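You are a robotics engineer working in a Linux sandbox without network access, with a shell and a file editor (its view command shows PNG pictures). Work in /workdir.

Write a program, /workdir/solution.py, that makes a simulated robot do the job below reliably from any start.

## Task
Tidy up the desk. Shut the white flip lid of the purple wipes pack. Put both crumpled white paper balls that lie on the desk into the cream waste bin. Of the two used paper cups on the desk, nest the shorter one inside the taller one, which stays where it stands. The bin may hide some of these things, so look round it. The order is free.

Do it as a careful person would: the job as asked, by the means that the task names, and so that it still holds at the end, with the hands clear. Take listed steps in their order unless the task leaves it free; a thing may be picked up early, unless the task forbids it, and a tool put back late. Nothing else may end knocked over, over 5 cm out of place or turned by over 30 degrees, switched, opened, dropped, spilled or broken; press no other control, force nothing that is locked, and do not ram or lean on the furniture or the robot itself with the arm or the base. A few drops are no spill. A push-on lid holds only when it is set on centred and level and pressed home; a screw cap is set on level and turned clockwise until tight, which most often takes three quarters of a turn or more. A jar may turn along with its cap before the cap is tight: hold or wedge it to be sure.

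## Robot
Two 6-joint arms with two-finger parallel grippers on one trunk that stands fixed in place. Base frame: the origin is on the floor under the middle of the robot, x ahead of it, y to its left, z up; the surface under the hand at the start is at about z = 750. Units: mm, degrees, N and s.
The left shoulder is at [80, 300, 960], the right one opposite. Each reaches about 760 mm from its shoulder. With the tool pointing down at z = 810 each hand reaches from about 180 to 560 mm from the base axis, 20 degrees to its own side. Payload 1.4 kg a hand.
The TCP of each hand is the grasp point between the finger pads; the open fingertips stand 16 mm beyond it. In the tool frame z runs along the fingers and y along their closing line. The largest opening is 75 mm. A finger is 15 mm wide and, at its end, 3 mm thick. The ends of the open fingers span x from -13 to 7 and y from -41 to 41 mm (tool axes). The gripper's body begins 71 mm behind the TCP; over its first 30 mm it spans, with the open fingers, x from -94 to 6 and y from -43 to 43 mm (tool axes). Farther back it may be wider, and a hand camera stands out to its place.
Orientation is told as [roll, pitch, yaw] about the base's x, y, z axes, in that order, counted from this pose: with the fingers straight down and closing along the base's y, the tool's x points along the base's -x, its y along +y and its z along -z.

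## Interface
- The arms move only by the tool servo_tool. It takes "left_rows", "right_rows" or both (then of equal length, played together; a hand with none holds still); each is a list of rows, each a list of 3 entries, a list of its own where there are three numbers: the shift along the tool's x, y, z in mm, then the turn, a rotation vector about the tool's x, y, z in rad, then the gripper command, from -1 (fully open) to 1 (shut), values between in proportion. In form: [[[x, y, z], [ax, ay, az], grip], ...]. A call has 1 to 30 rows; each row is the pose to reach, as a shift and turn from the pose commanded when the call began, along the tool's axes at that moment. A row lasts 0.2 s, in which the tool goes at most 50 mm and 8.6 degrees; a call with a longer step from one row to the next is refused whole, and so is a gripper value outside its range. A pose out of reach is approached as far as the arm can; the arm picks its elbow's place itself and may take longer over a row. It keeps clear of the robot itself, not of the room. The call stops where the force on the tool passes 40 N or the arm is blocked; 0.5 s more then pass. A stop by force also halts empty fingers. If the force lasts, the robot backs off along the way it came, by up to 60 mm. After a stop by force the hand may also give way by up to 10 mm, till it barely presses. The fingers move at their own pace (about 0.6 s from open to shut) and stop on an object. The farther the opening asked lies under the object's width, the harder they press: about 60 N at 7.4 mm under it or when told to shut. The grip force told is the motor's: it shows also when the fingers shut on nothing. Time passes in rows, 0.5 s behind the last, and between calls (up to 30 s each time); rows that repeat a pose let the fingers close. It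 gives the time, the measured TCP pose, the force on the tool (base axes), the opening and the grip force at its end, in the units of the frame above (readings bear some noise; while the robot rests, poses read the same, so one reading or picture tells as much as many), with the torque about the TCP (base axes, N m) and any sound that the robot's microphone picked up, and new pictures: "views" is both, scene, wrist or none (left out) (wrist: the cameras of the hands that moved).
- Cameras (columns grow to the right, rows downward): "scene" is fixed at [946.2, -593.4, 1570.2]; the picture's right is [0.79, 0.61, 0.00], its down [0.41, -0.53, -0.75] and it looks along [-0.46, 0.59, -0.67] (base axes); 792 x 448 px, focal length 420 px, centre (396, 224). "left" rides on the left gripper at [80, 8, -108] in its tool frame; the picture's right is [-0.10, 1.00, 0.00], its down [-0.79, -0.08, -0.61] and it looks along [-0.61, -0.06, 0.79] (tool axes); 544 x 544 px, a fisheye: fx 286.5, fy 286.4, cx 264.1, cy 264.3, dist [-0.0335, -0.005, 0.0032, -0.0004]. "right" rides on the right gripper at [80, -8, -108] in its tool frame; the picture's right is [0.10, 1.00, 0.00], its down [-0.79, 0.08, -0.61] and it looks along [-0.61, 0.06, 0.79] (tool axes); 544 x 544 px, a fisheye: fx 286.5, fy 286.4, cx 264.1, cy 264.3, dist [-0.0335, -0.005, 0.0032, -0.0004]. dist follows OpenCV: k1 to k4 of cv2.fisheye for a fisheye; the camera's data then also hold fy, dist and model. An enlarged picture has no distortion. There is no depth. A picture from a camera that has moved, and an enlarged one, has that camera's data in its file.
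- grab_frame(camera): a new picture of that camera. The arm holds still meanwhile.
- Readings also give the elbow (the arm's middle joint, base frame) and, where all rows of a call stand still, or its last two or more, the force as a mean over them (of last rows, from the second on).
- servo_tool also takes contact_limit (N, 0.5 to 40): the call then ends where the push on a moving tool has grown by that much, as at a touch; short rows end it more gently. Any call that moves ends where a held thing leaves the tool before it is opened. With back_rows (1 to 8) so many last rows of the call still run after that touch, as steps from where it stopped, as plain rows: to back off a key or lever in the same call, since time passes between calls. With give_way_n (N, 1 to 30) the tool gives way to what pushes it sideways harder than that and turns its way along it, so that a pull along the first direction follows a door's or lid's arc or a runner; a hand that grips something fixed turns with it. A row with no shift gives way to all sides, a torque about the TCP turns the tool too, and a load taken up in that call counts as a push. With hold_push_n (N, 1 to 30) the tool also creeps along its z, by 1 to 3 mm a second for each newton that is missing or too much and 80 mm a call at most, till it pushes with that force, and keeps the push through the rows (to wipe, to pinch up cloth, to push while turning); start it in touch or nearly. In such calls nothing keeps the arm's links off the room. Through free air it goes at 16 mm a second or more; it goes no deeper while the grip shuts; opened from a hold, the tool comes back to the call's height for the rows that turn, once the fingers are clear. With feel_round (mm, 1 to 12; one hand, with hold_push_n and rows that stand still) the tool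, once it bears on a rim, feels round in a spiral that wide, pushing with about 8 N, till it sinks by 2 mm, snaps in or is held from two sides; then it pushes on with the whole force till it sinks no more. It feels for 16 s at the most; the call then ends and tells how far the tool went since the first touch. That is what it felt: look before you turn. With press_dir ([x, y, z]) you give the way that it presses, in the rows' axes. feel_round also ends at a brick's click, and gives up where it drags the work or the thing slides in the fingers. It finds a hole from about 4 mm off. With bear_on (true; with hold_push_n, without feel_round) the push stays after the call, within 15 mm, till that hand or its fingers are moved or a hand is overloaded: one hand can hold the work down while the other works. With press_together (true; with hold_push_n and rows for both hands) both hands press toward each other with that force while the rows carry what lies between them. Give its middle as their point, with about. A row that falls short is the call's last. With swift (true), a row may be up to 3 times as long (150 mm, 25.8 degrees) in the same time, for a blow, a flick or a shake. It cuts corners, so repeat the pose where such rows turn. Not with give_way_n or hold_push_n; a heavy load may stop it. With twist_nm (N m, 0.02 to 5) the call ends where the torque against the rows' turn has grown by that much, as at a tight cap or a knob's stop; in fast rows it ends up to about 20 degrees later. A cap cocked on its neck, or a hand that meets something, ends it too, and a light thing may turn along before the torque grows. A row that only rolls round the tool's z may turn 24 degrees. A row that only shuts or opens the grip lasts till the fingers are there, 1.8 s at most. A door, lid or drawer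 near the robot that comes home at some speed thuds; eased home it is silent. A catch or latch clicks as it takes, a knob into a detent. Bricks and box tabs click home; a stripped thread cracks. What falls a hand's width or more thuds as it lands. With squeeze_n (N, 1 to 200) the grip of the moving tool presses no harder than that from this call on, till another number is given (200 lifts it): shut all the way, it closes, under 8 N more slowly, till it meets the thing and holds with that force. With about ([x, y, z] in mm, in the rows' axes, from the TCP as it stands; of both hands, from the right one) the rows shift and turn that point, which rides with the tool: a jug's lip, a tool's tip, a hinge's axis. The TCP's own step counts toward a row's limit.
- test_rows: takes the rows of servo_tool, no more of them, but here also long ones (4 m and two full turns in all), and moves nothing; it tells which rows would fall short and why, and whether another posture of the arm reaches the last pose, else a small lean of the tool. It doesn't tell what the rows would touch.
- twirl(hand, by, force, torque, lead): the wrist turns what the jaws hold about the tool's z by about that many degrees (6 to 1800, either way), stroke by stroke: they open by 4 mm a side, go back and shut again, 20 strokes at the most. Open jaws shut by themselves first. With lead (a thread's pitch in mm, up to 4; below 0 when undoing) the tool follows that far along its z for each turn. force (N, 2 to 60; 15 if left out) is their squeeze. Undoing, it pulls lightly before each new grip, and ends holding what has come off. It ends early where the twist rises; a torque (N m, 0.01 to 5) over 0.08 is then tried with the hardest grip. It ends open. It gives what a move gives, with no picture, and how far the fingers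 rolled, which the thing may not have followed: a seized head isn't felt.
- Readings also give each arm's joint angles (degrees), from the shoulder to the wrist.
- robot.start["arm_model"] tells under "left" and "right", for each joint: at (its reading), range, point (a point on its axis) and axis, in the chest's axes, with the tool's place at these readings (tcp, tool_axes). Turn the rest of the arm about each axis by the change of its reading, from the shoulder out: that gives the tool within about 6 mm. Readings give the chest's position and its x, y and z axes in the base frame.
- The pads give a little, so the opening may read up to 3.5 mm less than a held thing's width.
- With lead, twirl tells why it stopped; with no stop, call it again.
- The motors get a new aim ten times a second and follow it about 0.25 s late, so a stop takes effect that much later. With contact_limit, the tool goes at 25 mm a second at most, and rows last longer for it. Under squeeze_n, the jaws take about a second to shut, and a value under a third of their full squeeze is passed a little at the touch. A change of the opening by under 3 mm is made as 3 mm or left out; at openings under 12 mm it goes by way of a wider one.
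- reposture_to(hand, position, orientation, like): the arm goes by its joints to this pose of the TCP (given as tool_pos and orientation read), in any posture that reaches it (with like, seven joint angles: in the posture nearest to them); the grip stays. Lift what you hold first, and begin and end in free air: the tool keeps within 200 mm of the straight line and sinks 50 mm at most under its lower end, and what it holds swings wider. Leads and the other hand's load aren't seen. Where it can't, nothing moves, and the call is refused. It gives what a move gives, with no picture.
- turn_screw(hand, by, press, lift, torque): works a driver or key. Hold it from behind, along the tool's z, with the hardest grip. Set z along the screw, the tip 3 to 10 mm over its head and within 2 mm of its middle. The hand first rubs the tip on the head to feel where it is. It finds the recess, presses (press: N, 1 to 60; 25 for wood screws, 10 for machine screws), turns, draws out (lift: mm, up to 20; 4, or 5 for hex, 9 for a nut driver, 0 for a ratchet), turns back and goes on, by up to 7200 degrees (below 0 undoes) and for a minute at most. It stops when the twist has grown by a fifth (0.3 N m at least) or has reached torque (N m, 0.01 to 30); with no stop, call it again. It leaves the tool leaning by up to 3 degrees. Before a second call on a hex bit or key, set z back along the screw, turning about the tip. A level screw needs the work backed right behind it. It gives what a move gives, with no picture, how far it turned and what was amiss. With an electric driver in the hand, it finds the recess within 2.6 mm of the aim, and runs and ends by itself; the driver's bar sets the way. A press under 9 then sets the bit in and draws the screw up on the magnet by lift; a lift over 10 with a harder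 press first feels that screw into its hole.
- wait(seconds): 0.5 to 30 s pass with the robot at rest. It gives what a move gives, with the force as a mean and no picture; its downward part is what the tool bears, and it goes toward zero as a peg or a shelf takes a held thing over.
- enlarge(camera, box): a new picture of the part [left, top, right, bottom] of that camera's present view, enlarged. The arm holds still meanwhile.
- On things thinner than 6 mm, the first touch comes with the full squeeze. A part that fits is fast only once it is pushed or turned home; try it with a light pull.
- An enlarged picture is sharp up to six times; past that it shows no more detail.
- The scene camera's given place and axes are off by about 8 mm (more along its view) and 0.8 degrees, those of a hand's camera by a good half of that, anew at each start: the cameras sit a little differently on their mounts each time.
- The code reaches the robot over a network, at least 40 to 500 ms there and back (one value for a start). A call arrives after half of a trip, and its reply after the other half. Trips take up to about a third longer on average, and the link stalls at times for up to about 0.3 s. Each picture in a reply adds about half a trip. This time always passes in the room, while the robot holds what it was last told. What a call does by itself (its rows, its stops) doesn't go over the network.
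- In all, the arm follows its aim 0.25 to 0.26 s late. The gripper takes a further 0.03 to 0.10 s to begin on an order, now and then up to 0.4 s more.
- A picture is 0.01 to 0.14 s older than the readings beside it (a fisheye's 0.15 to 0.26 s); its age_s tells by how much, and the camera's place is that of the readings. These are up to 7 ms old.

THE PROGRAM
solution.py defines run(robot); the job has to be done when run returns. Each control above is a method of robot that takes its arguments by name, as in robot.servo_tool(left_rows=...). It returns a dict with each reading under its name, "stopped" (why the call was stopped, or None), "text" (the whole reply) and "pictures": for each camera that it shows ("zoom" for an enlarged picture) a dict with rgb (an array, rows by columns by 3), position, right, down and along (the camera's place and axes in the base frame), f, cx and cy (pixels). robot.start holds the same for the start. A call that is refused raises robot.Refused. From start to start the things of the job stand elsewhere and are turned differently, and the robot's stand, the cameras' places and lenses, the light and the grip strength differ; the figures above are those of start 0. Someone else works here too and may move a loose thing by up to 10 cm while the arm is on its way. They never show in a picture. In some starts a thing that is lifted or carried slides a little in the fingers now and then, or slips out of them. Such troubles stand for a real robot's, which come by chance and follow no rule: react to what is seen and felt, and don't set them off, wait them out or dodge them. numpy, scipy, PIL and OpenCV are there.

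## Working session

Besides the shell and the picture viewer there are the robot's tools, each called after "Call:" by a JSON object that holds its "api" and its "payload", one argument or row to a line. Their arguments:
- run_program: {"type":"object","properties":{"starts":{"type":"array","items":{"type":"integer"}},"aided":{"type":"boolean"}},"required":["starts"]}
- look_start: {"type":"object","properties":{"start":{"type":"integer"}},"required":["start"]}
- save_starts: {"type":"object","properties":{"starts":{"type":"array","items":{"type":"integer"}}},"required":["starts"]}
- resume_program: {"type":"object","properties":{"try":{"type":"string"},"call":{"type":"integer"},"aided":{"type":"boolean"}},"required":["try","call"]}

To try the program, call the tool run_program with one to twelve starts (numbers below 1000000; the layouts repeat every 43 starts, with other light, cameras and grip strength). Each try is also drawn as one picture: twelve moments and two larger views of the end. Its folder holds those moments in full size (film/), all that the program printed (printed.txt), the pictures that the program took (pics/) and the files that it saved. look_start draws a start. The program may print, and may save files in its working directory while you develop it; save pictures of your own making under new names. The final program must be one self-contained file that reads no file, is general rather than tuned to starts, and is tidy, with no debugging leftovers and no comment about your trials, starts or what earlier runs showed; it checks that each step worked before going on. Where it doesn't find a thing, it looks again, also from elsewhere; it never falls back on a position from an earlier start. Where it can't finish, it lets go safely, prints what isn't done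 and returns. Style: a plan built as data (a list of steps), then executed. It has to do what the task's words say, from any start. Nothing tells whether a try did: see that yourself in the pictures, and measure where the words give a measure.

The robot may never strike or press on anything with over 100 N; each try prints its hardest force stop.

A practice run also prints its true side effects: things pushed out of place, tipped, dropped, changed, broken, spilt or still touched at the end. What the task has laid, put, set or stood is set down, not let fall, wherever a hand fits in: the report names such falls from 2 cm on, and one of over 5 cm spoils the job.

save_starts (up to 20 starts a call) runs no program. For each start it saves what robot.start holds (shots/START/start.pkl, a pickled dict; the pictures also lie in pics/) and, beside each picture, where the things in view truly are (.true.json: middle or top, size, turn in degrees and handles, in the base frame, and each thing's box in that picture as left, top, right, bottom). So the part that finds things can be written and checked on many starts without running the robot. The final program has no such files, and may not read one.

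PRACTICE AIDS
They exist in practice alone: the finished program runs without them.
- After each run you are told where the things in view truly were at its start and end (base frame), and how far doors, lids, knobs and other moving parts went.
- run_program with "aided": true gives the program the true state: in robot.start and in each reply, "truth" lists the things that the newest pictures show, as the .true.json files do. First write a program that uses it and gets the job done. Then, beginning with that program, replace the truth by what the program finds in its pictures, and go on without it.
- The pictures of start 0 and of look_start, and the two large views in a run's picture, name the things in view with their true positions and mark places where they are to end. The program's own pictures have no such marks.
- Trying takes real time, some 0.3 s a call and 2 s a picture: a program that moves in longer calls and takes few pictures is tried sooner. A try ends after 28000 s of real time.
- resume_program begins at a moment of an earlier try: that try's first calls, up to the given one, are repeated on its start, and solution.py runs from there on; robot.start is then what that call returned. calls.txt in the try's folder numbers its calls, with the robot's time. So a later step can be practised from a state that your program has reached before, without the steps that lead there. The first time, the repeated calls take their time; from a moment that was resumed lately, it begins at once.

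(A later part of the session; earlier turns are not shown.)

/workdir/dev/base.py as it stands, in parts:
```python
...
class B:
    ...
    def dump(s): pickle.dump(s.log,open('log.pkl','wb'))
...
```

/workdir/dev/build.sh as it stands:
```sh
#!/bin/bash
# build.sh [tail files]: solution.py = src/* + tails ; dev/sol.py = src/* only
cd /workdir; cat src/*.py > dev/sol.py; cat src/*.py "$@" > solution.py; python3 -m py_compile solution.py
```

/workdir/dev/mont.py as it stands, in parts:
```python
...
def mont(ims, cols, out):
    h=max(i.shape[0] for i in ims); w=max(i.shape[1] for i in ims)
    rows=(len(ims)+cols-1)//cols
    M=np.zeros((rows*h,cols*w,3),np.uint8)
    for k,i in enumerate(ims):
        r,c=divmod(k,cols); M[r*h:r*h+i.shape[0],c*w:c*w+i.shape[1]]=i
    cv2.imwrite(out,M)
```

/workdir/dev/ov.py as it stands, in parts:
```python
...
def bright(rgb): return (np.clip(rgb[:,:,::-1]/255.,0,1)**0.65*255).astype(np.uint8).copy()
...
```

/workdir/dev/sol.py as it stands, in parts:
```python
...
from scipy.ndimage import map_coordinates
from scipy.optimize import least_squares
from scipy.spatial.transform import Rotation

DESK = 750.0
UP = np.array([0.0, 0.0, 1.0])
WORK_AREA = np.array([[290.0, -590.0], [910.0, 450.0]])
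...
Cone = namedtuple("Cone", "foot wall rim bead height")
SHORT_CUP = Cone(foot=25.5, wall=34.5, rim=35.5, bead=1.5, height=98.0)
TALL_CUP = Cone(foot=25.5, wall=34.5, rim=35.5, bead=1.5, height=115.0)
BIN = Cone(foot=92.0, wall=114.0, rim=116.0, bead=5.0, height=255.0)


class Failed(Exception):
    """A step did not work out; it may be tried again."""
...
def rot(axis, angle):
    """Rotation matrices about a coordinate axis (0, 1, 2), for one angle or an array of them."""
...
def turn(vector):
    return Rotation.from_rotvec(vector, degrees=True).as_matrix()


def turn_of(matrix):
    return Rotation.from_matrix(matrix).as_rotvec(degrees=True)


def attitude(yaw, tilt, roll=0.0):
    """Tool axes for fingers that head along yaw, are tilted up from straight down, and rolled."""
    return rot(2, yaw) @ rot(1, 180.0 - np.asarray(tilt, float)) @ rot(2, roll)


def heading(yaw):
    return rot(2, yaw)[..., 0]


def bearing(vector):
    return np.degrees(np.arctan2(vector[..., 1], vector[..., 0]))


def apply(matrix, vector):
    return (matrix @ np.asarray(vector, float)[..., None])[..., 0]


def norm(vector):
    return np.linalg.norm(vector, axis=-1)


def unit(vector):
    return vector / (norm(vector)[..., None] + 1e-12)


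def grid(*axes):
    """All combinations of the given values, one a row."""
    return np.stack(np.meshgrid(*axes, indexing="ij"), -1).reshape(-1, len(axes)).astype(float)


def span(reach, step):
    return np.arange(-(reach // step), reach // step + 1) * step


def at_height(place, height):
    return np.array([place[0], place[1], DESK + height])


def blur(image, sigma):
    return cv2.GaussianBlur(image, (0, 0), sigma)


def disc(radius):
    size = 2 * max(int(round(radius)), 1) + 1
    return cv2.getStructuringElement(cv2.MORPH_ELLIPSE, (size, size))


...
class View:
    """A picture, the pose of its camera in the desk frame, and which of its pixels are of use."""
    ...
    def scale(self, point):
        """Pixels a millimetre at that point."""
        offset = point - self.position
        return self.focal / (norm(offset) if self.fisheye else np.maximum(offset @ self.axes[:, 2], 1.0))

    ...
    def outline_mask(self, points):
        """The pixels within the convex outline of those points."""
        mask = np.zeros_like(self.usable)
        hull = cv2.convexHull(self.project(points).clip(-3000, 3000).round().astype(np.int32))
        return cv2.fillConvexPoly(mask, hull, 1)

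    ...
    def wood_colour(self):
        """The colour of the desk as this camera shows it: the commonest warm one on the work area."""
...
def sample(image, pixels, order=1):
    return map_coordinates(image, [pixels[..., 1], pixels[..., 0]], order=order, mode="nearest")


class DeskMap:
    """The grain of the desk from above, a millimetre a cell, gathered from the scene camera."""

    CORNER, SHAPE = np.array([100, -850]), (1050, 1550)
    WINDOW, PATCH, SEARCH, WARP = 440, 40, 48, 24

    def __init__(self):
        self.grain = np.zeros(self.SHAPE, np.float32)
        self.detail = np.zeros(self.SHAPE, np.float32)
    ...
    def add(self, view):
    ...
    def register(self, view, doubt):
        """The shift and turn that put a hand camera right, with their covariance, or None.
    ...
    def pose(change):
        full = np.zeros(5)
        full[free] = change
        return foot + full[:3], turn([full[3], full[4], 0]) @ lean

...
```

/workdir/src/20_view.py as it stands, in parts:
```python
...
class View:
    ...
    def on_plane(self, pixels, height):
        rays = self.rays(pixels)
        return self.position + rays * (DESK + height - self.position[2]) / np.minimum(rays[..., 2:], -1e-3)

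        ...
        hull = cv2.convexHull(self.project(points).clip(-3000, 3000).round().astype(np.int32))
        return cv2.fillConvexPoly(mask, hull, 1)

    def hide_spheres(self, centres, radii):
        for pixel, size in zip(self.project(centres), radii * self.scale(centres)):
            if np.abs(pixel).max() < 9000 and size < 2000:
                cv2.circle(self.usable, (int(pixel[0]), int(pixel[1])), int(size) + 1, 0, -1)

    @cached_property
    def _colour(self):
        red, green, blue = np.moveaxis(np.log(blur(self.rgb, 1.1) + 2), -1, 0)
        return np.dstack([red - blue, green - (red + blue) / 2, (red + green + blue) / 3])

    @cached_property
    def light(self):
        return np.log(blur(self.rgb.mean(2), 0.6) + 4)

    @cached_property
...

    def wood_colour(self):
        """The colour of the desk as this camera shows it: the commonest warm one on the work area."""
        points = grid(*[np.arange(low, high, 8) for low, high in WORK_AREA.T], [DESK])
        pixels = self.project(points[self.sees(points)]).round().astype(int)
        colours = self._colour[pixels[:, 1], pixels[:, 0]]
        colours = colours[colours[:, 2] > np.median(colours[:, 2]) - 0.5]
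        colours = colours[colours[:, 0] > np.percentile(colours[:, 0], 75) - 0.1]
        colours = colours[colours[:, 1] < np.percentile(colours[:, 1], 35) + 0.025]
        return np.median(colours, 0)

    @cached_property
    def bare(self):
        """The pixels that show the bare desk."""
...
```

View /workdir/start0/pics/000_right.png

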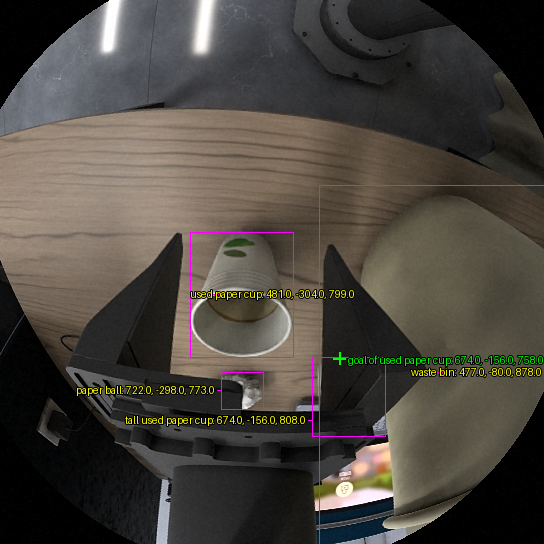

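```bash
cd /workdir; python - <<'E'
import re
s=open('src/10_head.py').read()
s=s.replace('''from scipy.optimize import least_squares
''','''from scipy.optimize import least_squares
from scipy.sparse.csgraph import dijkstra
''')
s=s.replace('''SHORT_CUP = Cone(foot=25.5, wall=34.5, rim=35.5, bead=1.5, height=98.0)
TALL_CUP = Cone(foot=25.5, wall=34.5, rim=35.5, bead=1.5, height=115.0)
BIN = Cone(foot=92.0, wall=114.0, rim=116.0, bead=5.0, height=255.0)
''','''SHORT_CUP = Cone(foot=26.5, wall=37.2, rim=37.2, bead=1.6, height=98.0)
TALL_CUP = SHORT_CUP._replace(height=115.0)
BIN = Cone(foot=96.0, wall=124.0, rim=125.5, bead=5.0, height=255.0)
''')
open('src/10_head.py','w').write(s)
E
cat > src/15_things.py <<'E'
# ---------------------------------------------------------------- the things on the desk
# Each has a middle, outline points that enclose it, and a gap from any point to its surface.

@dataclass(eq=False)
class Vessel:
    cone: Cone
    foot: np.ndarray
    lean: np.ndarray = field(default_factory=lambda: np.eye(3))

    @property
    def middle(self):
        return self.foot + self.lean[:, 2] * self.cone.height / 2

    def outline(self, grow=0.0):
        ring, cone = heading(np.arange(0, 360, 12)), self.cone
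        local = np.r_[ring * (cone.foot + grow) - UP * grow, ring * (cone.rim + cone.bead + grow) + UP * (cone.height + grow)]
        return self.foot + local @ self.lean.T

    def gap(self, points):
        local = (points - self.foot) @ self.lean
        offset = np.stack([norm(local[..., :2]) - self.cone.foot, local[..., 2]], -1)
        wall = np.array([self.cone.rim - self.cone.foot, self.cone.height])
        return norm(offset - np.clip(offset @ wall / (wall @ wall), 0, 1)[..., None] * wall) - self.cone.bead


@dataclass(eq=False)
class Ball:
    middle: np.ndarray
    radius: float

    def outline(self, grow=0.0):
        return self.middle + (self.radius + grow) * unit(grid(*[[-1, -0.4, 0.4, 1]] * 3))

    def gap(self, points):
        return norm(points - self.middle) - self.radius


@dataclass(eq=False)
class Block:
    middle: np.ndarray
    half: np.ndarray
    axes: np.ndarray = field(default_factory=lambda: np.eye(3))

    def outline(self, grow=0.0):
        return self.middle + (grid(*[[-1, 0, 1]] * 3) * (self.half + grow)) @ self.axes.T

    def gap(self, points):
        beyond = np.abs((points - self.middle) @ self.axes) - self.half
        return norm(np.maximum(beyond, 0)) + np.minimum(beyond.max(-1), 0)


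E
cat > src/40_arm.py <<'E'
# ---------------------------------------------------------------- the arms

Posture = namedtuple("Posture", "elbow knuckle wrist tcp axes")
SHOULDER, UPPER_ARM, FOREARM, WRIST_LINK, STRAIGHT = 20.0, 264.0, 252.2, 74.0, 13.75
TCP_TO_WRIST = np.array([-44.1, 0.0, -166.2])
JOINT_RANGE = np.array([[-90, -70, 24, -84, -84, -113], [90, 110, 165, 84, 84, 113]])
JOINT_LEVER = np.array([11.0, 11.0, 8.0, 4.0, 3.0, 2.0])
JOINT_FRICTION = np.array([0.2, 0.9, 0.5, 0.3, 0.3, 0.3])
OPEN = 75.0

# The edge of an open finger as its hand's camera sees it, in the tool frame.
FINGER_EDGE = np.array([[-42.6, 39.0, -28.1], [-16.2, 37.2, 1.2], [-4.0, 37.4, 15.1], [7.3, 37.5, 14.4], [6.6, 40.0, 12.2],
                        [6.4, 42.6, -1.7], [6.7, 44.4, -12.7], [6.9, 53.0, -33.7], [7.2, 59.1, -49.0]])
# Spheres (x, y, z, radius) that cover a finger, with y counted from its pad, and the gripper's body.
FINGER_SPHERES = np.array([
    [4, 1.5, 12, 3], [-2, 1.5, 12, 3], [3, 2.5, 0, 4], [-12, 2.5, 0, 4], [1, 4, -14, 6], [-13, 4, -14, 6], [-24, 4, -14, 6],
    [-2, 8, -33, 9], [-20, 8, -33, 9], [-38, 8, -33, 9], [-5, 11, -52, 12], [-28, 11, -52, 12], [-55, 11, -52, 12],
    [-6, 13, -70, 13], [-31, 13, -70, 13], [-56, 13, -70, 13], [-82, 13, -70, 13]])
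BODY_SPHERES = np.r_[grid([-10, -44, -78], [-30, 0, 30], [-88], [17]),
                     [[-44, 0, -120, 33], [-85, 0, -120, 22], [-44, 0, -166, 40]]]


def forward(joints):
    """The posture for joint angles, counted from the foot of the arm's first axis."""
    swing, lift, bend, pitch, sway, spin = np.moveaxis(joints, -1, 0)
    plane = rot(2, swing)
    elbow = SHOULDER * plane[..., 0] + UPPER_ARM * (plane @ rot(1, lift))[..., 2]
    knuckle = elbow + FOREARM * (plane @ rot(1, lift + bend - STRAIGHT))[..., 2]
    link = plane @ rot(1, lift + bend + pitch)
    wrist = knuckle + WRIST_LINK * link[..., 2]
    axes = link @ rot(0, -sway) @ rot(2, spin)
    return Posture(elbow, knuckle, wrist, wrist - apply(axes, TCP_TO_WRIST), axes)


def inverse(tcp, axes):
    """The elbow-up joint angles for a tool pose; out of reach, the elbow comes out straight."""
    wrist = tcp + apply(axes, TCP_TO_WRIST)
    swing = bearing(wrist)
    local = rot(2, -swing) @ axes
    sway = np.degrees(np.arcsin(local[..., 1, 2].clip(-1, 1)))
    slope = np.arctan2(local[..., 0, 2], local[..., 2, 2]) % (2 * np.pi)
    spin = bearing((rot(0, sway) @ rot(1, -np.degrees(slope)) @ local)[..., 0])
    out = norm(wrist[..., :2]) - SHOULDER - WRIST_LINK * np.sin(slope)
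    up = wrist[..., 2] - WRIST_LINK * np.cos(slope)
    bend = np.arccos(np.clip((out ** 2 + up ** 2 - UPPER_ARM ** 2 - FOREARM ** 2) / (2 * UPPER_ARM * FOREARM), -1, 1))
    lift = np.arctan2(out, up) - np.arctan2(FOREARM * np.sin(bend), UPPER_ARM + FOREARM * np.cos(bend))
    lift, bend = np.degrees(lift), np.degrees(bend) + STRAIGHT
    return np.stack([swing, lift, bend, np.degrees(slope) - lift - bend, sway, spin], -1)


def camera_mount(picture, tool):
    """Where a hand's camera sits on the tool, set right by the edges of the open fingers in its picture."""
    view = View(picture)
    place, axes = (view.position - tool.tcp) @ tool.axes, tool.axes.T @ view.axes
    light = blur(np.sqrt(view.rgb.mean(2)), 0.8)
    counts = [14, 8, 3, 1, 5, 5, 8, 8]
    steps = np.repeat(np.diff(FINGER_EDGE, axis=0), counts, axis=0)
    shares = np.concatenate([(np.arange(count) + 0.5) / count for count in counts])[:, None]
    points = np.repeat(FINGER_EDGE[:-1], counts, axis=0) + shares * steps
    points, steps = np.r_[points, points * [1, -1, 1]], np.r_[steps, steps * [-1, 1, -1]]

    def pixels(shift, tilt=np.zeros(3)):
        return view.pixels((points - place - shift) @ axes @ turn(tilt))

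    normals = unit(pixels(-0.01 * steps) - pixels(0))[:, ::-1] * [1, -1]
    shifts = grid(span(13, 1), span(13, 1), span(16, 2))
    tried = pixels(shifts[:, None])
    contrast = sample(light, tried + 2 * normals) - sample(light, tried - 2 * normals)
    change = np.r_[shifts[contrast.clip(-1, 2).sum(1).argmax()], 0, 0, 0]
    for _ in range(3):
        across = pixels(change[:3], change[3:]) + span(3, 0.1)[:, None, None] * normals
        contrast = sample(light, across + normals) - sample(light, across - normals)
        edge, clear = across[contrast.argmax(0), np.arange(len(points))], contrast.max(0) > 0.6
        change = least_squares(lambda trial: np.r_[2 * ((pixels(trial[:3], trial[3:]) - edge) * normals).sum(1)[clear],
                                                   trial / [4, 4, 5, 0.45, 0.45, 0.45]], change, loss="soft_l1").x
    return place + change[:3], axes @ turn(change[3:])


class Arm:
    """One arm: where it truly is for given joint readings, and how to get it there against friction.

    Its errors are six joint offsets, the sag of three joints, and the shift, turn and scale (per
    cent) of the desk frame.  A Kalman filter learns them from the hand's camera."""

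    USUAL_ERROR = np.array([0, 0, 0, 1.0, 0, 0, 0.3, 0.3, 0.3, 0, 0, 0, 0, 0])
    ERROR_SPREAD = np.array([1, 1.5, 2, 3, 2, 2, 0.5, 0.5, 0.7, 15, 15, 3, 1, 1.5])
    UNMODELLED = np.diag([1.0, 1.0, 1.0, 0.2, 0.2, 0.2]) ** 2
    PIVOT = np.array([550.0, 0.0, DESK])

    def __init__(self, robot, side):
        self.robot, self.side = robot, side
        self.outward = 1 if side == "left" else -1
        self.base = np.array(robot.start["chest position"]) + [60, 300 * self.outward, 0]
        self.error, self.doubt = self.USUAL_ERROR.copy(), np.diag(self.ERROR_SPREAD ** 2)
        self.opening, self.load = OPEN, None
        self._read(robot.start)
        self.aim = self.joints
        tool, picture = forward(self.joints), robot.start["pictures"][side]
        self.mount = camera_mount(picture, tool._replace(tcp=tool.tcp + self.base))
        self.wood = np.zeros(3, np.float32)
        self.wood = self.view(picture).wood_colour()

    def _read(self, reply):
        signs = [-self.outward, 1, 1, 1, self.outward, -self.outward]
        self.joints = (np.delete(reply[self.side + "_joint angles"], 2) - [0, 0, 0, 0, 90, 0]) * signs
        self.width = reply[self.side + "_gripper_width"]

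    @staticmethod
    def _offsets(joints, error):
        plain = forward(joints)
        hand = norm((plain.wrist + plain.tcp)[..., :2]) / 2
        levers = np.stack([hand / 550, (hand - norm(plain.elbow[..., :2])) / 350,
                           (hand - norm(plain.knuckle[..., :2])) / 150], -1)
        return error[:6] + (levers * error[6:9]) @ np.eye(6)[1:4]

    def posture(self, joints=None, error=None):
        joints = self.joints if joints is None else joints
        error = self.error if error is None else error
        *places, axes = forward(joints + self._offsets(joints, error))
        frame = rot(2, error[12])
        return Posture(*[self.PIVOT + error[9:12] + (1 + error[13] / 100) * apply(frame, place + self.base - self.PIVOT)
                         for place in places], frame @ axes)

    def solve(self, tcp, axes):
        """The joint readings that put the tool there, and whether they are within the arm's range."""
        frame = rot(2, -self.error[12])
        tcp = apply(frame, tcp - self.PIVOT - self.error[9:12]) / (1 + self.error[13] / 100) + self.PIVOT - self.base
        true = inverse(tcp, frame @ axes)
        joints = true - self._offsets(true, self.error)
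        within = ((joints > JOINT_RANGE[0]) & (joints < JOINT_RANGE[1])).all(-1)
        return joints, within & (true[..., 2] > JOINT_RANGE[0, 2] - 3)

    def hand_spheres(self, opening):
        finger = FINGER_SPHERES + [0, opening / 2, 0, 0]
        stalk = np.linspace([20, 0, -120, 7], [*(self.mount[0] + [-10, 0, -8]), 7], 4)
        camera = [[*(self.mount[0] + [4, 0, -5]), 16]]
        return np.r_[finger, finger * [1, -1, 1, 1], BODY_SPHERES, stalk, camera]

    def spheres(self, joints, tool_spheres):
        """Centres and radii of spheres that cover the given ones on the tool, the wrist and the forearm."""
        posture = self.posture(joints)
        hand = posture.tcp[..., None, :] + tool_spheres[:, :3] @ np.swapaxes(posture.axes, -1, -2)
        links = [(posture.knuckle + posture.wrist) / 2, *np.linspace(posture.knuckle, posture.elbow, 7)]
        return (np.concatenate([hand, np.stack(links, -2)], -2),
                np.r_[tool_spheres[:, 3], 42, 45, 40, 37, 36, 36, 38, 45])

    def camera(self, joints=None, error=None):
        error = self.error if error is None else error
        tool = self.posture(joints, error)
        return tool.tcp + (1 + error[13] / 100) * apply(tool.axes, self.mount[0]), tool.axes @ self.mount[1]

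    def view(self, picture=None):
        """What the hand's camera shows, less the hand itself."""
        picture = picture or self.robot.grab_frame(camera=self.side)["pictures"][self.side]
        view = View(picture, *self.mount)
        finger = np.r_[FINGER_EDGE, [[-80, 37.5, -66], [7, 64, -66]]] - [0, (OPEN - self.width) / 2, 0]
        body = grid([-94, -40, 8], span(64, 16), [-62, -90, -130])
        hand = sum(view.outline_mask(part) for part in (finger, finger * [1, -1, 1], body))
        view.usable[cv2.dilate(hand, disc(3)) > 0] = 0
        view.position, view.axes = self.camera()
        view.wood = self.wood
        return view

    def learn(self, view, desk_map, joints=None):
        """Correct the arm's errors by a view that its camera took at these joint readings."""
        view.position, view.axes = self.camera(joints)
        nudged = [self.camera(joints, self.error + nudge) for nudge in 0.01 * np.eye(len(self.error))]
        slopes = np.array([np.r_[place - view.position, turn_of(axes @ view.axes.T)] for place, axes in nudged]).T / 0.01
        expected = slopes @ self.doubt @ slopes.T + self.UNMODELLED
        found = desk_map.register(view, expected + self.UNMODELLED)
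        if found is None:
            return False
        change, covariance = found
        weight = np.linalg.inv(expected + covariance)
        if change @ weight @ change > 40:
            self.doubt = self.doubt + np.diag(self.ERROR_SPREAD ** 2) / 25
            return False
        gain = self.doubt @ slopes.T @ weight
        self.error = self.error + gain @ change
        self.doubt = self.doubt - gain @ slopes @ self.doubt + np.diag(self.ERROR_SPREAD ** 2) / 2500
        view.position, view.axes = self.camera(joints)
        return True

    def _servo(self, steps, **options):
        rows = [[shift.tolist(), spin.tolist(), 1 - 2 * self.opening / OPEN] for shift, spin in steps]
        reply = self.robot.servo_tool(**{self.side + "_rows": rows}, **options)
        self._read(reply)
        return reply

    def grip(self, opening, rows=3, **options):
        self.opening = float(np.clip(opening, 0, OPEN))
        return self._servo(np.zeros((rows, 2, 3)), **options)

    def play(self, path, pace=20.0, **options):
        """Go through the joint readings of path, by pace millimetres a row, aiming past them by the friction."""
        before = at = self.joints
        aims, way = [self.aim], np.zeros(6)
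        for joints in path:
            moves = np.abs(joints - at) > 0.07
            way, at = np.where(moves, np.sign(joints - at), way), np.where(moves, joints, at)
            aims.extend(np.linspace(aims[-1], np.where(moves, at + way * JOINT_FRICTION, aims[-1]), 41)[1:])
        tool = forward(np.array(aims))
        turns = norm(turn_of(tool.axes[1:] @ np.swapaxes(tool.axes[:-1], 1, 2)))
        length = np.r_[0, np.cumsum(np.maximum(norm(np.diff(tool.tcp, axis=0)), 5 * turns) + 1e-6)]
        count = int(np.clip(np.ceil(length[-1] / pace), 1, 29))
        rows = np.searchsorted(length, length[-1] * np.r_[1:count + 1, count] / count - 1e-9)
        reply = self._servo(zip((tool.tcp[rows] - tool.tcp[0]) @ tool.axes[0],
                                np.radians(turn_of(tool.axes[0].T @ tool.axes[rows]))), **options)
        slack = np.clip(aims[-1] - self.joints, -JOINT_FRICTION, JOINT_FRICTION)
        self.aim = self.joints + np.where((self.joints - before) * way > 0.2, way * JOINT_FRICTION, slack)
        return reply

    def line(self, tcp, axes=None):
        """Joint readings along the straight line from where the tool is to that pose."""
        now = self.posture()
        spin = np.zeros(3) if axes is None else turn_of(axes @ now.axes.T)
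        shares = np.linspace(0, 1, 2 + int(max(norm(tcp - now.tcp), 4 * norm(spin)) / 10))[1:, None]
        joints, _ = self.solve(now.tcp + shares * (tcp - now.tcp), turn(shares * spin) @ now.axes)
        return joints.clip(*(JOINT_RANGE + [[-3], [3]]))

    def move(self, path, pace=20.0, within=4.0):
        """Play a path and make up for what the arm lags at its end."""
        for _ in range(4):
            stopped = self.play(path, pace)["stopped"]
            if stopped:
                raise Failed(f"the {self.side} arm was stopped: {stopped}")
            path, pace = path[-1:], min(pace, 8.0)
            if norm(self.posture(path[0]).tcp - self.posture().tcp) < within:
                return


E
cat > src/50_plan.py <<'E'
# ---------------------------------------------------------------- keeping clear

class Room:
    """What one arm has to keep clear of, with its fingers so far open and with what it holds."""

    MARGIN = 20.0
    BOUNDS = np.array([[140.0, -610.0, DESK - 5.0], [2000.0, 560.0, 2000.0]])

    def __init__(self, arm, things, opening=None):
        self.arm, self.things = arm, things
        self.tool = arm.hand_spheres(arm.width if opening is None else opening)
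        if arm.load is not None:
            self.tool = np.r_[self.tool, arm.load]

    def clearance(self, joints):
        centres, radii = self.arm.spheres(joints, self.tool)
        gaps = np.minimum(centres - self.BOUNDS[0], self.BOUNDS[1] - centres)
        gaps[..., len(self.tool):, 0] = np.inf
        gaps = gaps.min(-1)
        for thing in self.things:
            gaps = np.minimum(gaps, thing.gap(centres))
        return (gaps - radii).min(-1)

    def rate(self, axes, *places):
        """For each tool attitude, the least clearance at the given TCP places; -inf where one is out of reach."""
        solved = [self.arm.solve(np.broadcast_to(place, (len(axes), 3)), axes) for place in places]
        rating = np.where(np.all([within for _, within in solved], 0), np.inf, -np.inf)
        for joints, _ in solved:
            for part in np.array_split(np.flatnonzero(rating > 0), len(axes) // 2000 + 1):
                rating[part] = np.minimum(rating[part], self.clearance(joints[part]))
        return rating

    def _waypoints(self, ends, upright):
        count, random = 2500, np.random.default_rng(1)
        near = self.arm.posture(ends[random.integers(2, size=count)])
        spread = random.uniform(0.1, 1, count)
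        tcp = near.tcp + spread[:, None] * random.normal([-90, 0, 80], 130, (count, 3))
        pitch = rot(1, spread * random.normal(0, 0 if upright else 25, count))
        joints, within = self.arm.solve(tcp, rot(2, spread * random.normal(0, 35, count)) @ near.axes @ pitch)
        joints = joints[within]
        return joints[self.clearance(joints) > self.MARGIN][:160]

    def route(self, goal, upright=False):
        """Joint readings to go through to the goal, or None.  Near either end the margin may be less."""
        ends = np.array([self.arm.joints, goal])
        nodes = np.r_[ends, self._waypoints(ends, upright)]
        at_ends, end_places = self.clearance(ends), self.arm.posture(ends)

        def free(first, last):
            joints = np.linspace(first, last, 3 + int(np.abs(last - first) @ JOINT_LEVER / 10))
            places = self.arm.posture(joints)
            away = np.maximum(norm(places.tcp[:, None] - end_places.tcp), norm(places.wrist[:, None] - end_places.wrist))
            return (self.clearance(joints) > np.minimum((at_ends + 0.1 * away).min(1) - 2, self.MARGIN)).all()

        costs, passed = norm((nodes[:, None] - nodes) * JOINT_LEVER) + 60, set()
        for _ in range(900):
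            _, previous = dijkstra(costs, indices=1, return_predecessors=True)
            if previous[0] < 0:
                return None
            chain = [0]
            while chain[-1] != 1:
                chain.append(previous[chain[-1]])
            for leg in zip(chain, chain[1:]):
                if leg not in passed and not free(*nodes[list(leg)]):
                    costs[leg] = costs[leg[::-1]] = np.inf
                    break
                passed.add(leg)
            else:
                return nodes[chain[1:]]
        return None

    def go(self, tcp, axes, upright=False, within=4.0):
        """Take the tool to that pose.  Where there is no way, nothing moves and False is returned."""
        goal, reachable = self.arm.solve(tcp, axes)
        route = self.route(goal, upright) if reachable else None
        if route is None:
            return False
        for joints in route[:-1]:
            self.arm.move([joints], within=7.0)
        self.arm.move([goal], within=within)
        return True


E
python - <<'E'
s=open('/workdir/src/20_view.py').read()
s=s.replace('''class DeskMap:''','''class SceneCamera:
    """The fixed camera.  Its views are put together from enlarged pictures."""

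    def __init__(self, robot):
        self.robot = robot
        self.whole = View(robot.start["pictures"]["scene"])
        self.wood = self.whole.wood_colour()

    def view(self, points, detail):
        """A view of the space within those points, with about detail pixels a millimetre; None if out of sight."""
        whole = self.whole
        zoom = float(np.clip(detail / whole.scale(points.mean(0)), 1.5, 6))
        wanted = whole.outline_mask(points)
        left, top, width, height = cv2.boundingRect(wanted)
        if min(width, height) < 8:
            return None
        full = np.array(wanted.shape[::-1])
        low, extent, tile = np.array([left, top]), np.array([width, height]), (full / zoom).astype(int)
        size, centre = (extent * zoom).astype(int), (whole.centre - low) * zoom
        rgb, covered = np.zeros((size[1], size[0], 3), np.uint8), np.zeros(size[::-1], np.uint8)
        counts = np.ceil(extent / (tile - 4)).astype(int)
        starts = [low[k] + (extent[k] - counts[k] * (tile[k] - 4) - 4) // 2 + (tile[k] - 4) * np.arange(counts[k]) for k in (0, 1)]
        for x, y in grid(*starts).clip(0, full - tile).astype(int).tolist():
            box = [x, y, x + int(tile[0]), y + int(tile[1])]
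            if wanted[y:box[3], x:box[2]].mean() > 0.02:
                picture = self.robot.enlarge(camera="scene", box=box)["pictures"]["zoom"]
                ratio = whole.focal * zoom / picture["f"]
                warp = np.c_[ratio * np.eye(2), centre - ratio * np.array([picture["cx"], picture["cy"]])]
                inside = cv2.warpAffine(np.full(picture["rgb"].shape[:2], 255, np.uint8), warp, size.tolist()) == 255
                rgb[inside] = cv2.warpAffine(picture["rgb"], warp, size.tolist())[inside]
                covered[inside] = 1
        view = View({"rgb": rgb, "f": whole.focal * zoom, "cx": centre[0], "cy": centre[1]}, whole.position, whole.axes)
        view.usable &= cv2.erode(covered, disc(3))
        view.wood = self.wood
        return view


class DeskMap:''')
open('/workdir/src/20_view.py','w').write(s)
E
cat > dev/tail_survey.py <<'E'
import pickle,time
def packview(v):
    return dict(lens=v.lens,position=v.position,axes=v.axes,usable=np.packbits(v.usable),wood=v.wood)
def run(robot):
    out=open('out.txt','w'); np.set_printoptions(precision=1,suppress=True,linewidth=200)
    def P(*a): print(*a,file=out,flush=True)
    t0=time.process_time()
    arms=[Arm(robot,s) for s in('left','right')]; scene=SceneCamera(robot); dm=DeskMap()
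    first=[(a.view(robot.start['pictures'][a.side]),a.joints) for a in arms]
    P('init',time.process_time()-t0,[a.mount[0] for a in arms])
    truth={(t['name'],tuple(t['centre'])):t for t in robot.start['truth']}
    for a in arms:
        a.move(a.line(np.array([235,400*a.outward,950.]),attitude(25*a.outward,5)),within=10)
    v=scene.view(grid(*WORK_AREA.T,[DESK,DESK+120]),1.4); dm.add(v)
    data=dict(scene=packview(v),wrist=[],truth=list(truth.values()))
    P('mosaic',v.rgb.shape,time.process_time()-t0)
    things=[]
    for t in truth.values():
        c=np.array(t['centre'])
        if t['name']=='waste bin': things.append(Vessel(BIN,at_height(c,0)))
        if 'cup' in t['name']: things.append(Vessel(TALL_CUP,at_height(c,0)))
        if t['name']=='wet wipes pack': things.append(Block(c+UP*30,np.array([100,60,65.])))
    for a,(w,q) in zip(arms,first):
        ok=a.learn(w,dm,q); P(a.side,'first',ok,a.error,time.process_time()-t0); data['wrist'].append(dict(packview(w),side=a.side,ok=ok,q=q))
        for x,y,z,yaw,tilt in ((330,340,180,-10,10),(450,400,190,-25,25),(560,390,190,-35,30),(560,330,180,10,45)):
            room=Room(a,things); p=np.array([x,y*a.outward,DESK+z]); R=attitude(yaw*a.outward,tilt)
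            c=room.rate(R[None],p)[0]
            if c<30 or not room.go(p,R): P(a.side,'skip',p,c); continue
            e=a.posture().tcp-p; w=a.view(); b=w.position.copy(); ok=a.learn(w,dm)
            P(a.side,p,'lag',e,ok,'moved',w.position-b,a.error,time.process_time()-t0); data['wrist'].append(dict(packview(w),side=a.side,ok=ok,q=a.joints))
        Room(a,things).go(np.array([235,400*a.outward,950.]),attitude(25*a.outward,5),within=10)
    pickle.dump(data,open('data.pkl','wb'))
E
bash dev/build.sh dev/tail_survey.py; python - <<'E'
import sys,pickle,time; sys.path.insert(0,'/workdir/dev')
from sol import *
np.set_printoptions(precision=1,suppress=True,linewidth=200)
class R: start=pickle.load(open('/workdir/shots/0/start.pkl','rb'))
t=time.time(); a=Arm(R,'right'); print(time.time()-t,a.mount[0],a.wood,a.joints,a.posture().tcp)
print(a.solve(np.array([235,-400,950.]),attitude(-25,5)))
v=a.view(R.start['pictures']['right']); im=v.rgb[:,:,::-1].copy(); im[v.usable==0]=im[v.usable==0]*.5+[0,0,70]
a=Arm(R,'left'); v=a.view(R.start['pictures']['left']); im2=v.rgb[:,:,::-1].copy(); im2[v.usable==0]=im2[v.usable==0]*.5+[0,0,70]; print(a.wood)
cv2.imwrite('/workdir/dev/a.png',np.hstack([im,im2]))
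room=Room(a,[Vessel(BIN,np.array([477,-80,750.]))]); g,ok=a.solve(np.array([670,0,830.]),attitude(-60,50)); print(g,ok,room.clearance(g)); t=time.time(); print(room.route(g),time.time()-t)
E
```

```text
0.35981035232543945 [  81.7   -3.6 -105.7] [0.2 0.1 4.4] [-0.3 26.8 93.2 59.6  0.5 -0.2] [ 393.3 -300.3  883.6]
(array([-29.2, -10.2, 119.8,  64.2,   0.4,  -4.1]), np.True_)
[0.4 0.  4.1]
[-20.9  82.7  13.5  39.3 -28.9  27.6] False 10.48404263628527
[[-20.9  82.7  13.5  39.3 -28.9  27.6]] 0.030332088470458984[ WARN:0@1.024] global loadsave.cpp:1063 imwrite_ Unsupported depth image for selected encoder is fallbacked to CV_8U.
```

View /workdir/dev/a.png

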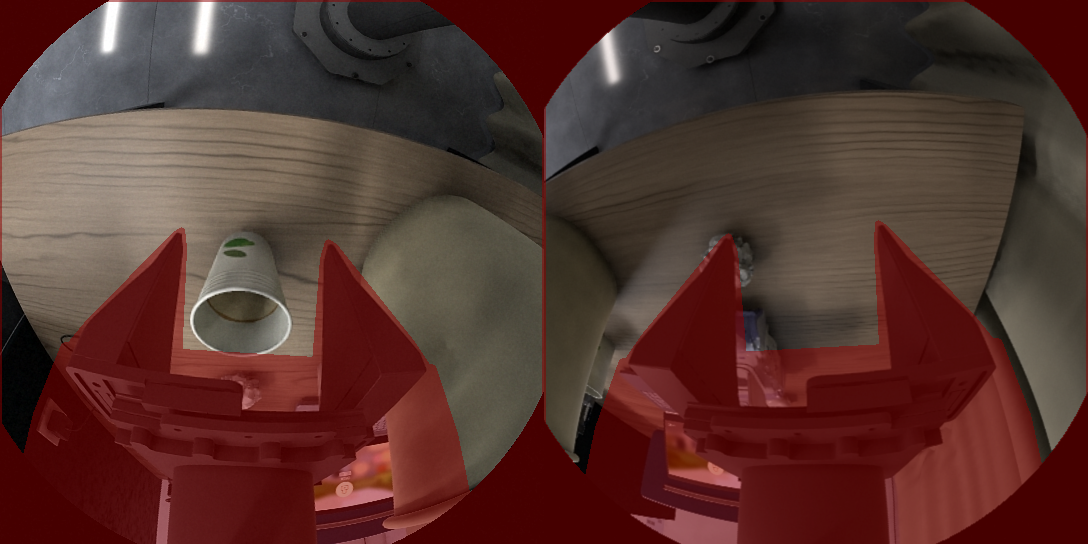

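```bash
cd /workdir; sed -i 's/body = grid(\[-94, -40, 8\], span(64, 16), \[-62, -90, -130\])/body = grid([-94, -40, 6], span(54, 18), [-70, -90, -130])/' src/40_arm.py; bash dev/build.sh dev/tail_survey.py
```

```text
(no output)
```

Call:
{"api": "run_program", "payload": {
  "starts": [0,13],
  "aided": true
}}

```text
start 0: the program ran to its end; ended at 68 s after 38 calls; force stops 0; side effects: none; picture: runs/008_start0/film.png
truly, at the start (base frame, mm): wipes lid middle [660.0, 204.0, 845.0], turned to 100.0 degrees (shut 0.0, open 150.0); paper ball middle [722.0, -298.0, 773.0]; waste bin middle [477.0, -80.0, 878.0], turned 95.0 degrees; paper ball middle [487.0, 205.0, 768.0]; used paper cup middle [481.0, -304.0, 799.0], turned 2.0 degrees; tall used paper cup middle [674.0, -156.0, 808.0], turned 152.0 degrees; wet wipe middle [660.0, 170.0, 799.0], its own corners [[592.0, 132.0, 798.0], [593.0, 203.0, 802.0], [728.0, 203.0, 802.0], [727.0, 132.0, 798.0]], 36% lying open; wet wipes pack middle [660.0, 170.0, 781.0], turned -90.0 degrees
truly, at the end (base frame, mm): wipes lid middle [660.0, 204.0, 845.0], turned to 100.0 degrees (shut 0.0, open 150.0); paper ball middle [722.0, -298.0, 773.0]; waste bin middle [477.0, -80.0, 878.0], turned 95.0 degrees; paper ball middle [487.0, 205.0, 768.0]; used paper cup middle [481.0, -304.0, 799.0], turned 2.0 degrees; tall used paper cup middle [674.0, -156.0, 808.0], turned 152.0 degrees
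truly, parts that move: wipes lid turns from 0 (shut) to 150 (open) degrees: 100 at the start, 100 to 100 on the way, 100 at the end; small notebook cover turns from 0 (shut) to 175 (open) degrees: -0 at the start, -0 to -0 on the way, -0 at the end; earbud case lid turns from 0 (shut) to 105 (open) degrees: -0 at the start, -0 to -0 on the way, -0 at the end; ctrl key slides from 0 (shut) to 1 (open) mm: -0 at the start, -0 to -0 on the way, -0 at the end; fn key slides from 0 (shut) to 1 (open) mm: -0 at the start, -0 to -0 on the way, -0 at the end; shift key slides from 0 (shut) to 1 (open) mm: -0 at the start, -0 to -0 on the way, -0 at the end; lock key slides from 0 (shut) to 1 (open) mm: -0 at the start, -0 to -0 on the way, -0 at the end; forward arrow key slides from 0 (shut) to 1 (open) mm: -0 at the start, -0 to -0 on the way, -0 at the end

start 13: the program ran to its end; ended at 51 s after 30 calls; force stops 0; side effects: none; picture: runs/008_start13/film.png
truly, at the start (base frame, mm): wipes lid middle [610.0, 154.0, 845.0], turned to 100.0 degrees (shut 0.0, open 150.0); paper ball middle [672.0, -348.0, 773.0]; waste bin middle [400.0, -118.0, 878.0], turned -78.0 degrees; paper ball middle [437.0, 155.0, 768.0]; used paper cup middle [465.0, -382.0, 799.0], turned 130.0 degrees; tall used paper cup middle [628.0, -238.0, 808.0], turned 142.0 degrees; binned tissue middle [392.0, -104.0, 765.0], its own corners [[344.0, -78.0, 795.0], [325.0, -172.0, 761.0], [438.0, -114.0, 785.0], [447.0, -38.0, 754.0]], 71% lying open; wet wipe middle [610.0, 120.0, 799.0], its own corners [[542.0, 82.0, 798.0], [543.0, 153.0, 802.0], [678.0, 153.0, 802.0], [677.0, 82.0, 798.0]], 36% lying open; wet wipes pack middle [610.0, 120.0, 781.0], turned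 -90.0 degrees; charging plug middle [615.0, -519.0, 754.0], turned 90.0 degrees; bottle cap middle [805.0, -437.0, 940.0], turned -90.0 degrees; drinking bottle middle [805.0, -435.0, 845.0], turned -90.0 degrees; small notebook cover middle [813.0, 283.0, 754.0], turned to -0.0 degrees (shut 0.0, open 175.0); small notebook middle [813.0, 283.0, 752.0], turned 39.0 degrees; click pad middle [768.0, -76.0, 766.0], slid to -0.0 (shut 0.0, open 1.0)
truly, at the end (base frame, mm): wipes lid middle [610.0, 154.0, 845.0], turned to 100.0 degrees (shut 0.0, open 150.0); paper ball middle [672.0, -348.0, 773.0]; waste bin middle [400.0, -118.0, 878.0], turned -78.0 degrees; paper ball middle [437.0, 155.0, 768.0]; used paper cup middle [465.0, -382.0, 799.0], turned 130.0 degrees; tall used paper cup middle [628.0, -238.0, 808.0], turned 142.0 degrees; binned tissue middle [392.0, -104.0, 765.0], its own corners [[344.0, -78.0, 795.0], [325.0, -172.0, 761.0], [438.0, -114.0, 785.0], [447.0, -38.0, 754.0]], 71% lying open; charging plug middle [615.0, -519.0, 754.0], turned 90.0 degrees
truly, parts that move: wipes lid turns from 0 (shut) to 150 (open) degrees: 100 at the start, 100 to 100 on the way, 100 at the end; small notebook cover turns from 0 (shut) to 175 (open) degrees: -0 at the start, -0 to -0 on the way, -0 at the end; click pad slides from 0 (shut) to 1 (open) mm: -0 at the start, -0 to -0 on the way, -0 at the end; earbud case lid turns from 0 (shut) to 105 (open) degrees: -0 at the start, -0 to -0 on the way, -0 at the end; shift key slides from 0 (shut) to 1 (open) mm: -0 at the start, -0 to -0 on the way, -0 at the end; ctrl key slides from 0 (shut) to 1 (open) mm: -0 at the start, -0 to -0 on the way, -0 at the end; forward arrow key slides from 0 (shut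) to 1 (open) mm: -0 at the start, -0 to -0 on the way, -0 at the end; down arrow key slides from 0 (shut) to 1 (open) mm: -0 at the start, -0 to -0 on the way, -0 at the end
```

```bash
cd /workdir; ls runs | tail -3; cat runs/008*/out.txt
```

```text
007_start14
008_start0
008_start13
init 0.7313908829999999 [array([  78.4,    9.7, -104.5]), array([  81.7,   -3.6, -105.7])]
mosaic (1015, 1677, 3) 1.6763806249999997
left first True [-0.2 -0.5 -0.6 -1.  -1.2  1.3  0.3  0.3  0.3 -4.3  3.2 -0.1 -0.2  0.1] 2.5599179739999998
left [330. 340. 930.] lag [ 2.3 -0.9 -2.8] True moved [-1.  -0.3 -0.6] [-0.  -0.8 -0.2 -1.3 -1.2  1.7  0.4  0.3  0.1 -2.1  1.7 -0.7 -0.   0.4] 3.111761728
left [450. 400. 940.] lag [-0.4  0.6  2. ] True moved [ 0.2 -0.4  0.5] [-0.1 -1.  -0.1 -1.2 -1.1  1.6  0.3  0.2  0.3 -1.9  1.8 -0.7 -0.1  0.4] 3.6828217239999996
left [560. 390. 940.] lag [-0.9  0.1  0.9] True moved [-0.1  1.6 -1.7] [ 0.  -0.7 -0.3 -1.4 -1.2  1.9  0.6  0.3  0.3 -1.5  0.6 -0.1  0.1  0.7] 4.274850365000001
left [560. 330. 930.] lag [-1.7  1.2 -5.1] True moved [-0.2 -0.9 -0.4] [-0.1 -0.5 -0.5 -1.5 -1.2  1.7  0.5  0.4  0.1 -3.1  0.7 -0.2 -0.   0.8] 4.695178578
right first True [ 0.   0.  -0.4  2.5 -0.2 -0.1  0.3  0.3  0.3 10.6 -0.3  0.4  0.3  0. ] 5.5093354130000005
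right [ 330. -340.  930.] lag [ 5.  -0.5  7.4] True moved [-1.3 -0.6 -2.4] [ 0.2 -0.9  0.8  2.  -0.   0.3  0.3  0.4  0.2 13.3 -0.3 -1.2  0.5  0.4] 6.089611138
right [ 450. -400.  940.] lag [ 1.5 -0.8  7.2] True moved [ 0.1 -0.4  0. ] [ 0.2 -0.9  0.9  1.9 -0.1  0.3  0.4  0.4  0.3 14.   0.4 -1.1  0.5  0.7] 6.7627193100000005
right [ 560. -390.  940.] lag [-0.6 -0.3  2.7] True moved [-0.2 -0.7 -0.8] [ 0.1 -0.9  0.8  1.9 -0.1  0.2  0.6  0.5  0.4 14.5  0.8 -0.9  0.4  0.8] 7.426629078
right [ 560. -330.  930.] lag [-0.8 -0.6 -1.4] True moved [ 0.7 -0.5  0.6] [ 0.  -0.9  0.9  2.1 -0.   0.   0.6  0.2  0.5 15.3  1.1 -1.   0.4  0.7] 7.9333939540000005
init 0.6236975789999999 [array([  81.7,    4.4, -112.1]), array([  84.1,   -7.1, -103.4])]
mosaic (617, 1744, 3) 1.319919555
left first True [ 0.2 -0.4 -0.7 -3.4 -0.5 -1.8  0.3  0.3  0.3 -7.3 -7.3 -0.6  0.7 -0.4] 2.315931892
left [330. 340. 930.] lag [2.1 0.6 3.7] True moved [ 0.3  1.1 -1.3] [-0.  -0.8 -0.  -3.7 -0.5 -2.7  0.2  0.3  0.2 -7.  -5.8 -1.1  0.3 -0.3] 2.854357792
left [450. 400. 940.] lag [ 0.  -0.2 -3.1] True moved [-0.5 -1.  -0. ] [-0.3 -0.9 -0.2 -3.4 -0.5 -3.2  0.4  0.4  0.8 -8.9 -3.9 -1.2  0.1 -0.5] 3.484776689
left [560. 390. 940.] lag [-2.6  0.2 -1.3] True moved [-0.1  1.4  0. ] [-0.1 -1.   0.  -3.5 -0.5 -2.9  0.5  0.5  1.  -6.6 -4.7 -1.1  0.3 -0.4] 4.106054350999999
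left [560. 330. 930.] lag [0.3 0.2 3. ] True moved [ 1.2 -0.1  0.7] [-0.2 -0.9 -0.1 -3.3 -0.4 -3.1  0.4  0.2  0.5 -8.  -3.9 -1.1  0.2 -0.5] 4.532339485
right first False [0.  0.  0.  1.  0.  0.  0.3 0.3 0.3 0.  0.  0.  0.  0. ] 4.945194797999999
right skip [ 330. -340.  930.] 18.219951627000633
right [ 450. -400.  940.] lag [ 2.  -0.8  3.2] False moved [0. 0. 0.] [0.  0.  0.  1.  0.  0.  0.3 0.3 0.3 0.  0.  0.  0.  0. ] 5.310057879
right [ 560. -390.  940.] lag [-1.3  0.7 -1.6] False moved [0. 0. 0.] [0.  0.  0.  1.  0.  0.  0.3 0.3 0.3 0.  0.  0.  0.  0. ] 5.624983803999999
right [ 560. -330.  930.] lag [-0.8 -1.   0.6] False moved [0. 0. 0.] [0.  0.  0.  1.  0.  0.  0.3 0.3 0.3 0.  0.  0.  0.  0. ] 5.805430058000001
```

```bash
cd /workdir; cat > dev/data.py <<'E'
import sys,pickle,glob,os
sys.path.insert(0,'/workdir/dev')
from sol import *; from mont import mont; from ov import bright
np.set_printoptions(precision=1,suppress=True,linewidth=200)
def unpack(d):
    v=View(d['lens'],d['position'],d['axes']); v.usable=np.unpackbits(d['usable'])[:v.usable.size].reshape(v.usable.shape); v.wood=d['wood']; v.meta=d; return v
def load(path):
    d=pickle.load(open(path,'rb')); return unpack(d['scene']),[unpack(w) for w in d['wrist']],d['truth']
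def tint(v,mask,col=(0,0,90)):
    im=bright(v.lens['rgb']); im[mask]=im[mask]*.6+col; return im
def fit(im,w,h): k=min(w/im.shape[1],h/im.shape[0]); return cv2.resize(im,None,fx=k,fy=k,interpolation=cv2.INTER_AREA)
E
python - <<'E'
import sys; sys.path.insert(0,'/workdir/dev')
from data import *
v,W,T=load('/workdir/runs/008_start13/data.pkl'); print(v.wood,W[-1].wood)
a=fit(tint(v,~v.bare),1300,500); b=np.hstack([fit(tint(w,~w.bare),430,430) for w in W[-4:-1]])
mont([a,b],1,'/workdir/dev/a.png')
E
```

```text
[0.2 0.  4.2] [0.1 0.  4.6]
```

View /workdir/dev/a.png

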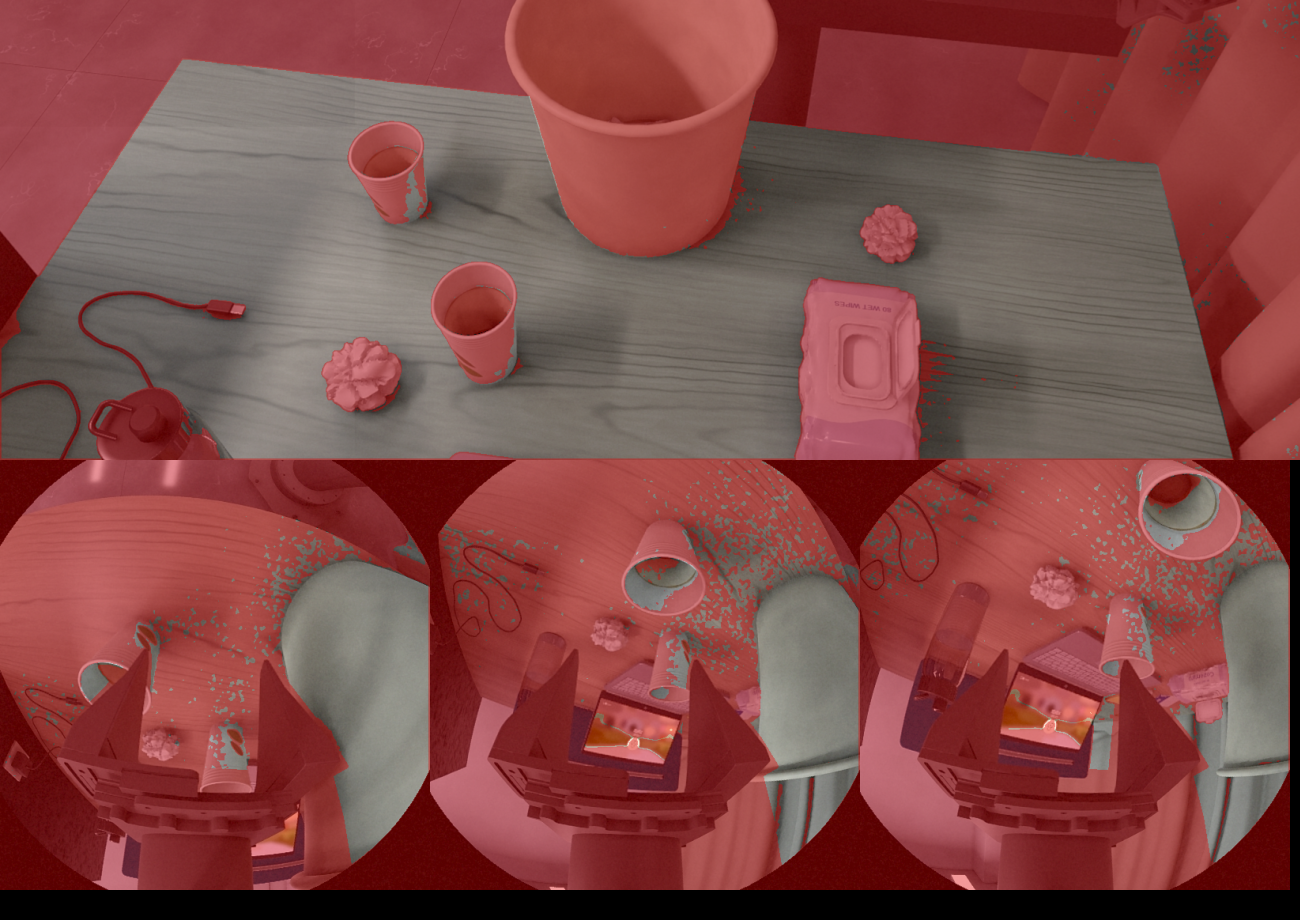

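```bash
cd /workdir; python - <<'E'
s=open('/workdir/src/20_view.py').read()
a=s.index('    def wood_colour'); b=s.index('    @cached_property\n    def bare')
s=s[:a]+'''    def wood_colour(self):
        """The colour of the desk as this camera shows it: on the work area, the warm one that is least green."""
        rows, columns = np.nonzero(self.usable[::3, ::3])
        places = self.on_plane(3 * np.c_[columns, rows], 0)[:, :2]
        on_desk = ((places > WORK_AREA[0]) & (places < WORK_AREA[1])).all(1)
        colours = self._colour[3 * rows[on_desk], 3 * columns[on_desk]]
        colours = colours[colours[:, 2] > np.median(colours[:, 2]) - 0.5]
        colours = colours[colours[:, 0] > np.percentile(colours[:, 0], 80) - 0.1]
        colours = colours[colours[:, 1] < np.percentile(colours[:, 1], 15) + 0.03]
        return np.median(colours, 0)

'''+s[b:]
open('/workdir/src/20_view.py','w').write(s)
E
bash dev/build.sh dev/tail_survey.py; python - <<'E'
import sys; sys.path.insert(0,'/workdir/dev')
from data import *
np.set_printoptions(precision=3)
for s in (0,13):
    v,W,T=load(f'/workdir/runs/008_start{s}/data.pkl'); print(v.wood,v.wood_colour())
    for w in W: print(w.meta['side'],w.wood_colour(), np.median(w.rgb[470:530,200:300].reshape(-1,3),0))
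E
```

```text
[0.374 0.016 4.179] [0.368 0.014 4.388]
left [0.38  0.01  4.163] [29. 27. 26.]
left [0.367 0.008 4.125] [21. 20. 19.]
left [0.322 0.001 4.306] [15. 14. 12.]
left [ 0.312 -0.     4.339] [16. 15. 12.]
left [0.35  0.008 4.346] [19. 18. 17.]
right [0.287 0.012 4.711] [30. 30. 30.]
right [0.309 0.014 4.518] [23. 23. 24.]
right [0.316 0.015 4.446] [21. 21. 22.]
right [0.325 0.017 4.472] [23. 22. 22.]
right [0.306 0.015 4.401] [14. 14. 12.]
[0.201 0.002 4.247] [0.204 0.003 4.242]
left [ 0.255 -0.002  4.431] [33. 33. 39.]
left [ 0.224 -0.007  4.418] [27. 28. 29.]
left [ 0.204 -0.01   4.49 ] [22. 21. 22.]
left [ 0.196 -0.011  4.55 ] [20. 19. 20.]
left [ 0.233 -0.004  4.465] [27. 26. 27.]
right [ 0.171 -0.007  4.538] [27. 28. 31.]
right [ 0.191 -0.003  4.382] [20. 21. 24.]
right [ 0.18  -0.003  4.401] [20. 21. 23.]
right [ 0.169 -0.004  4.474] [17. 17. 18.]
```

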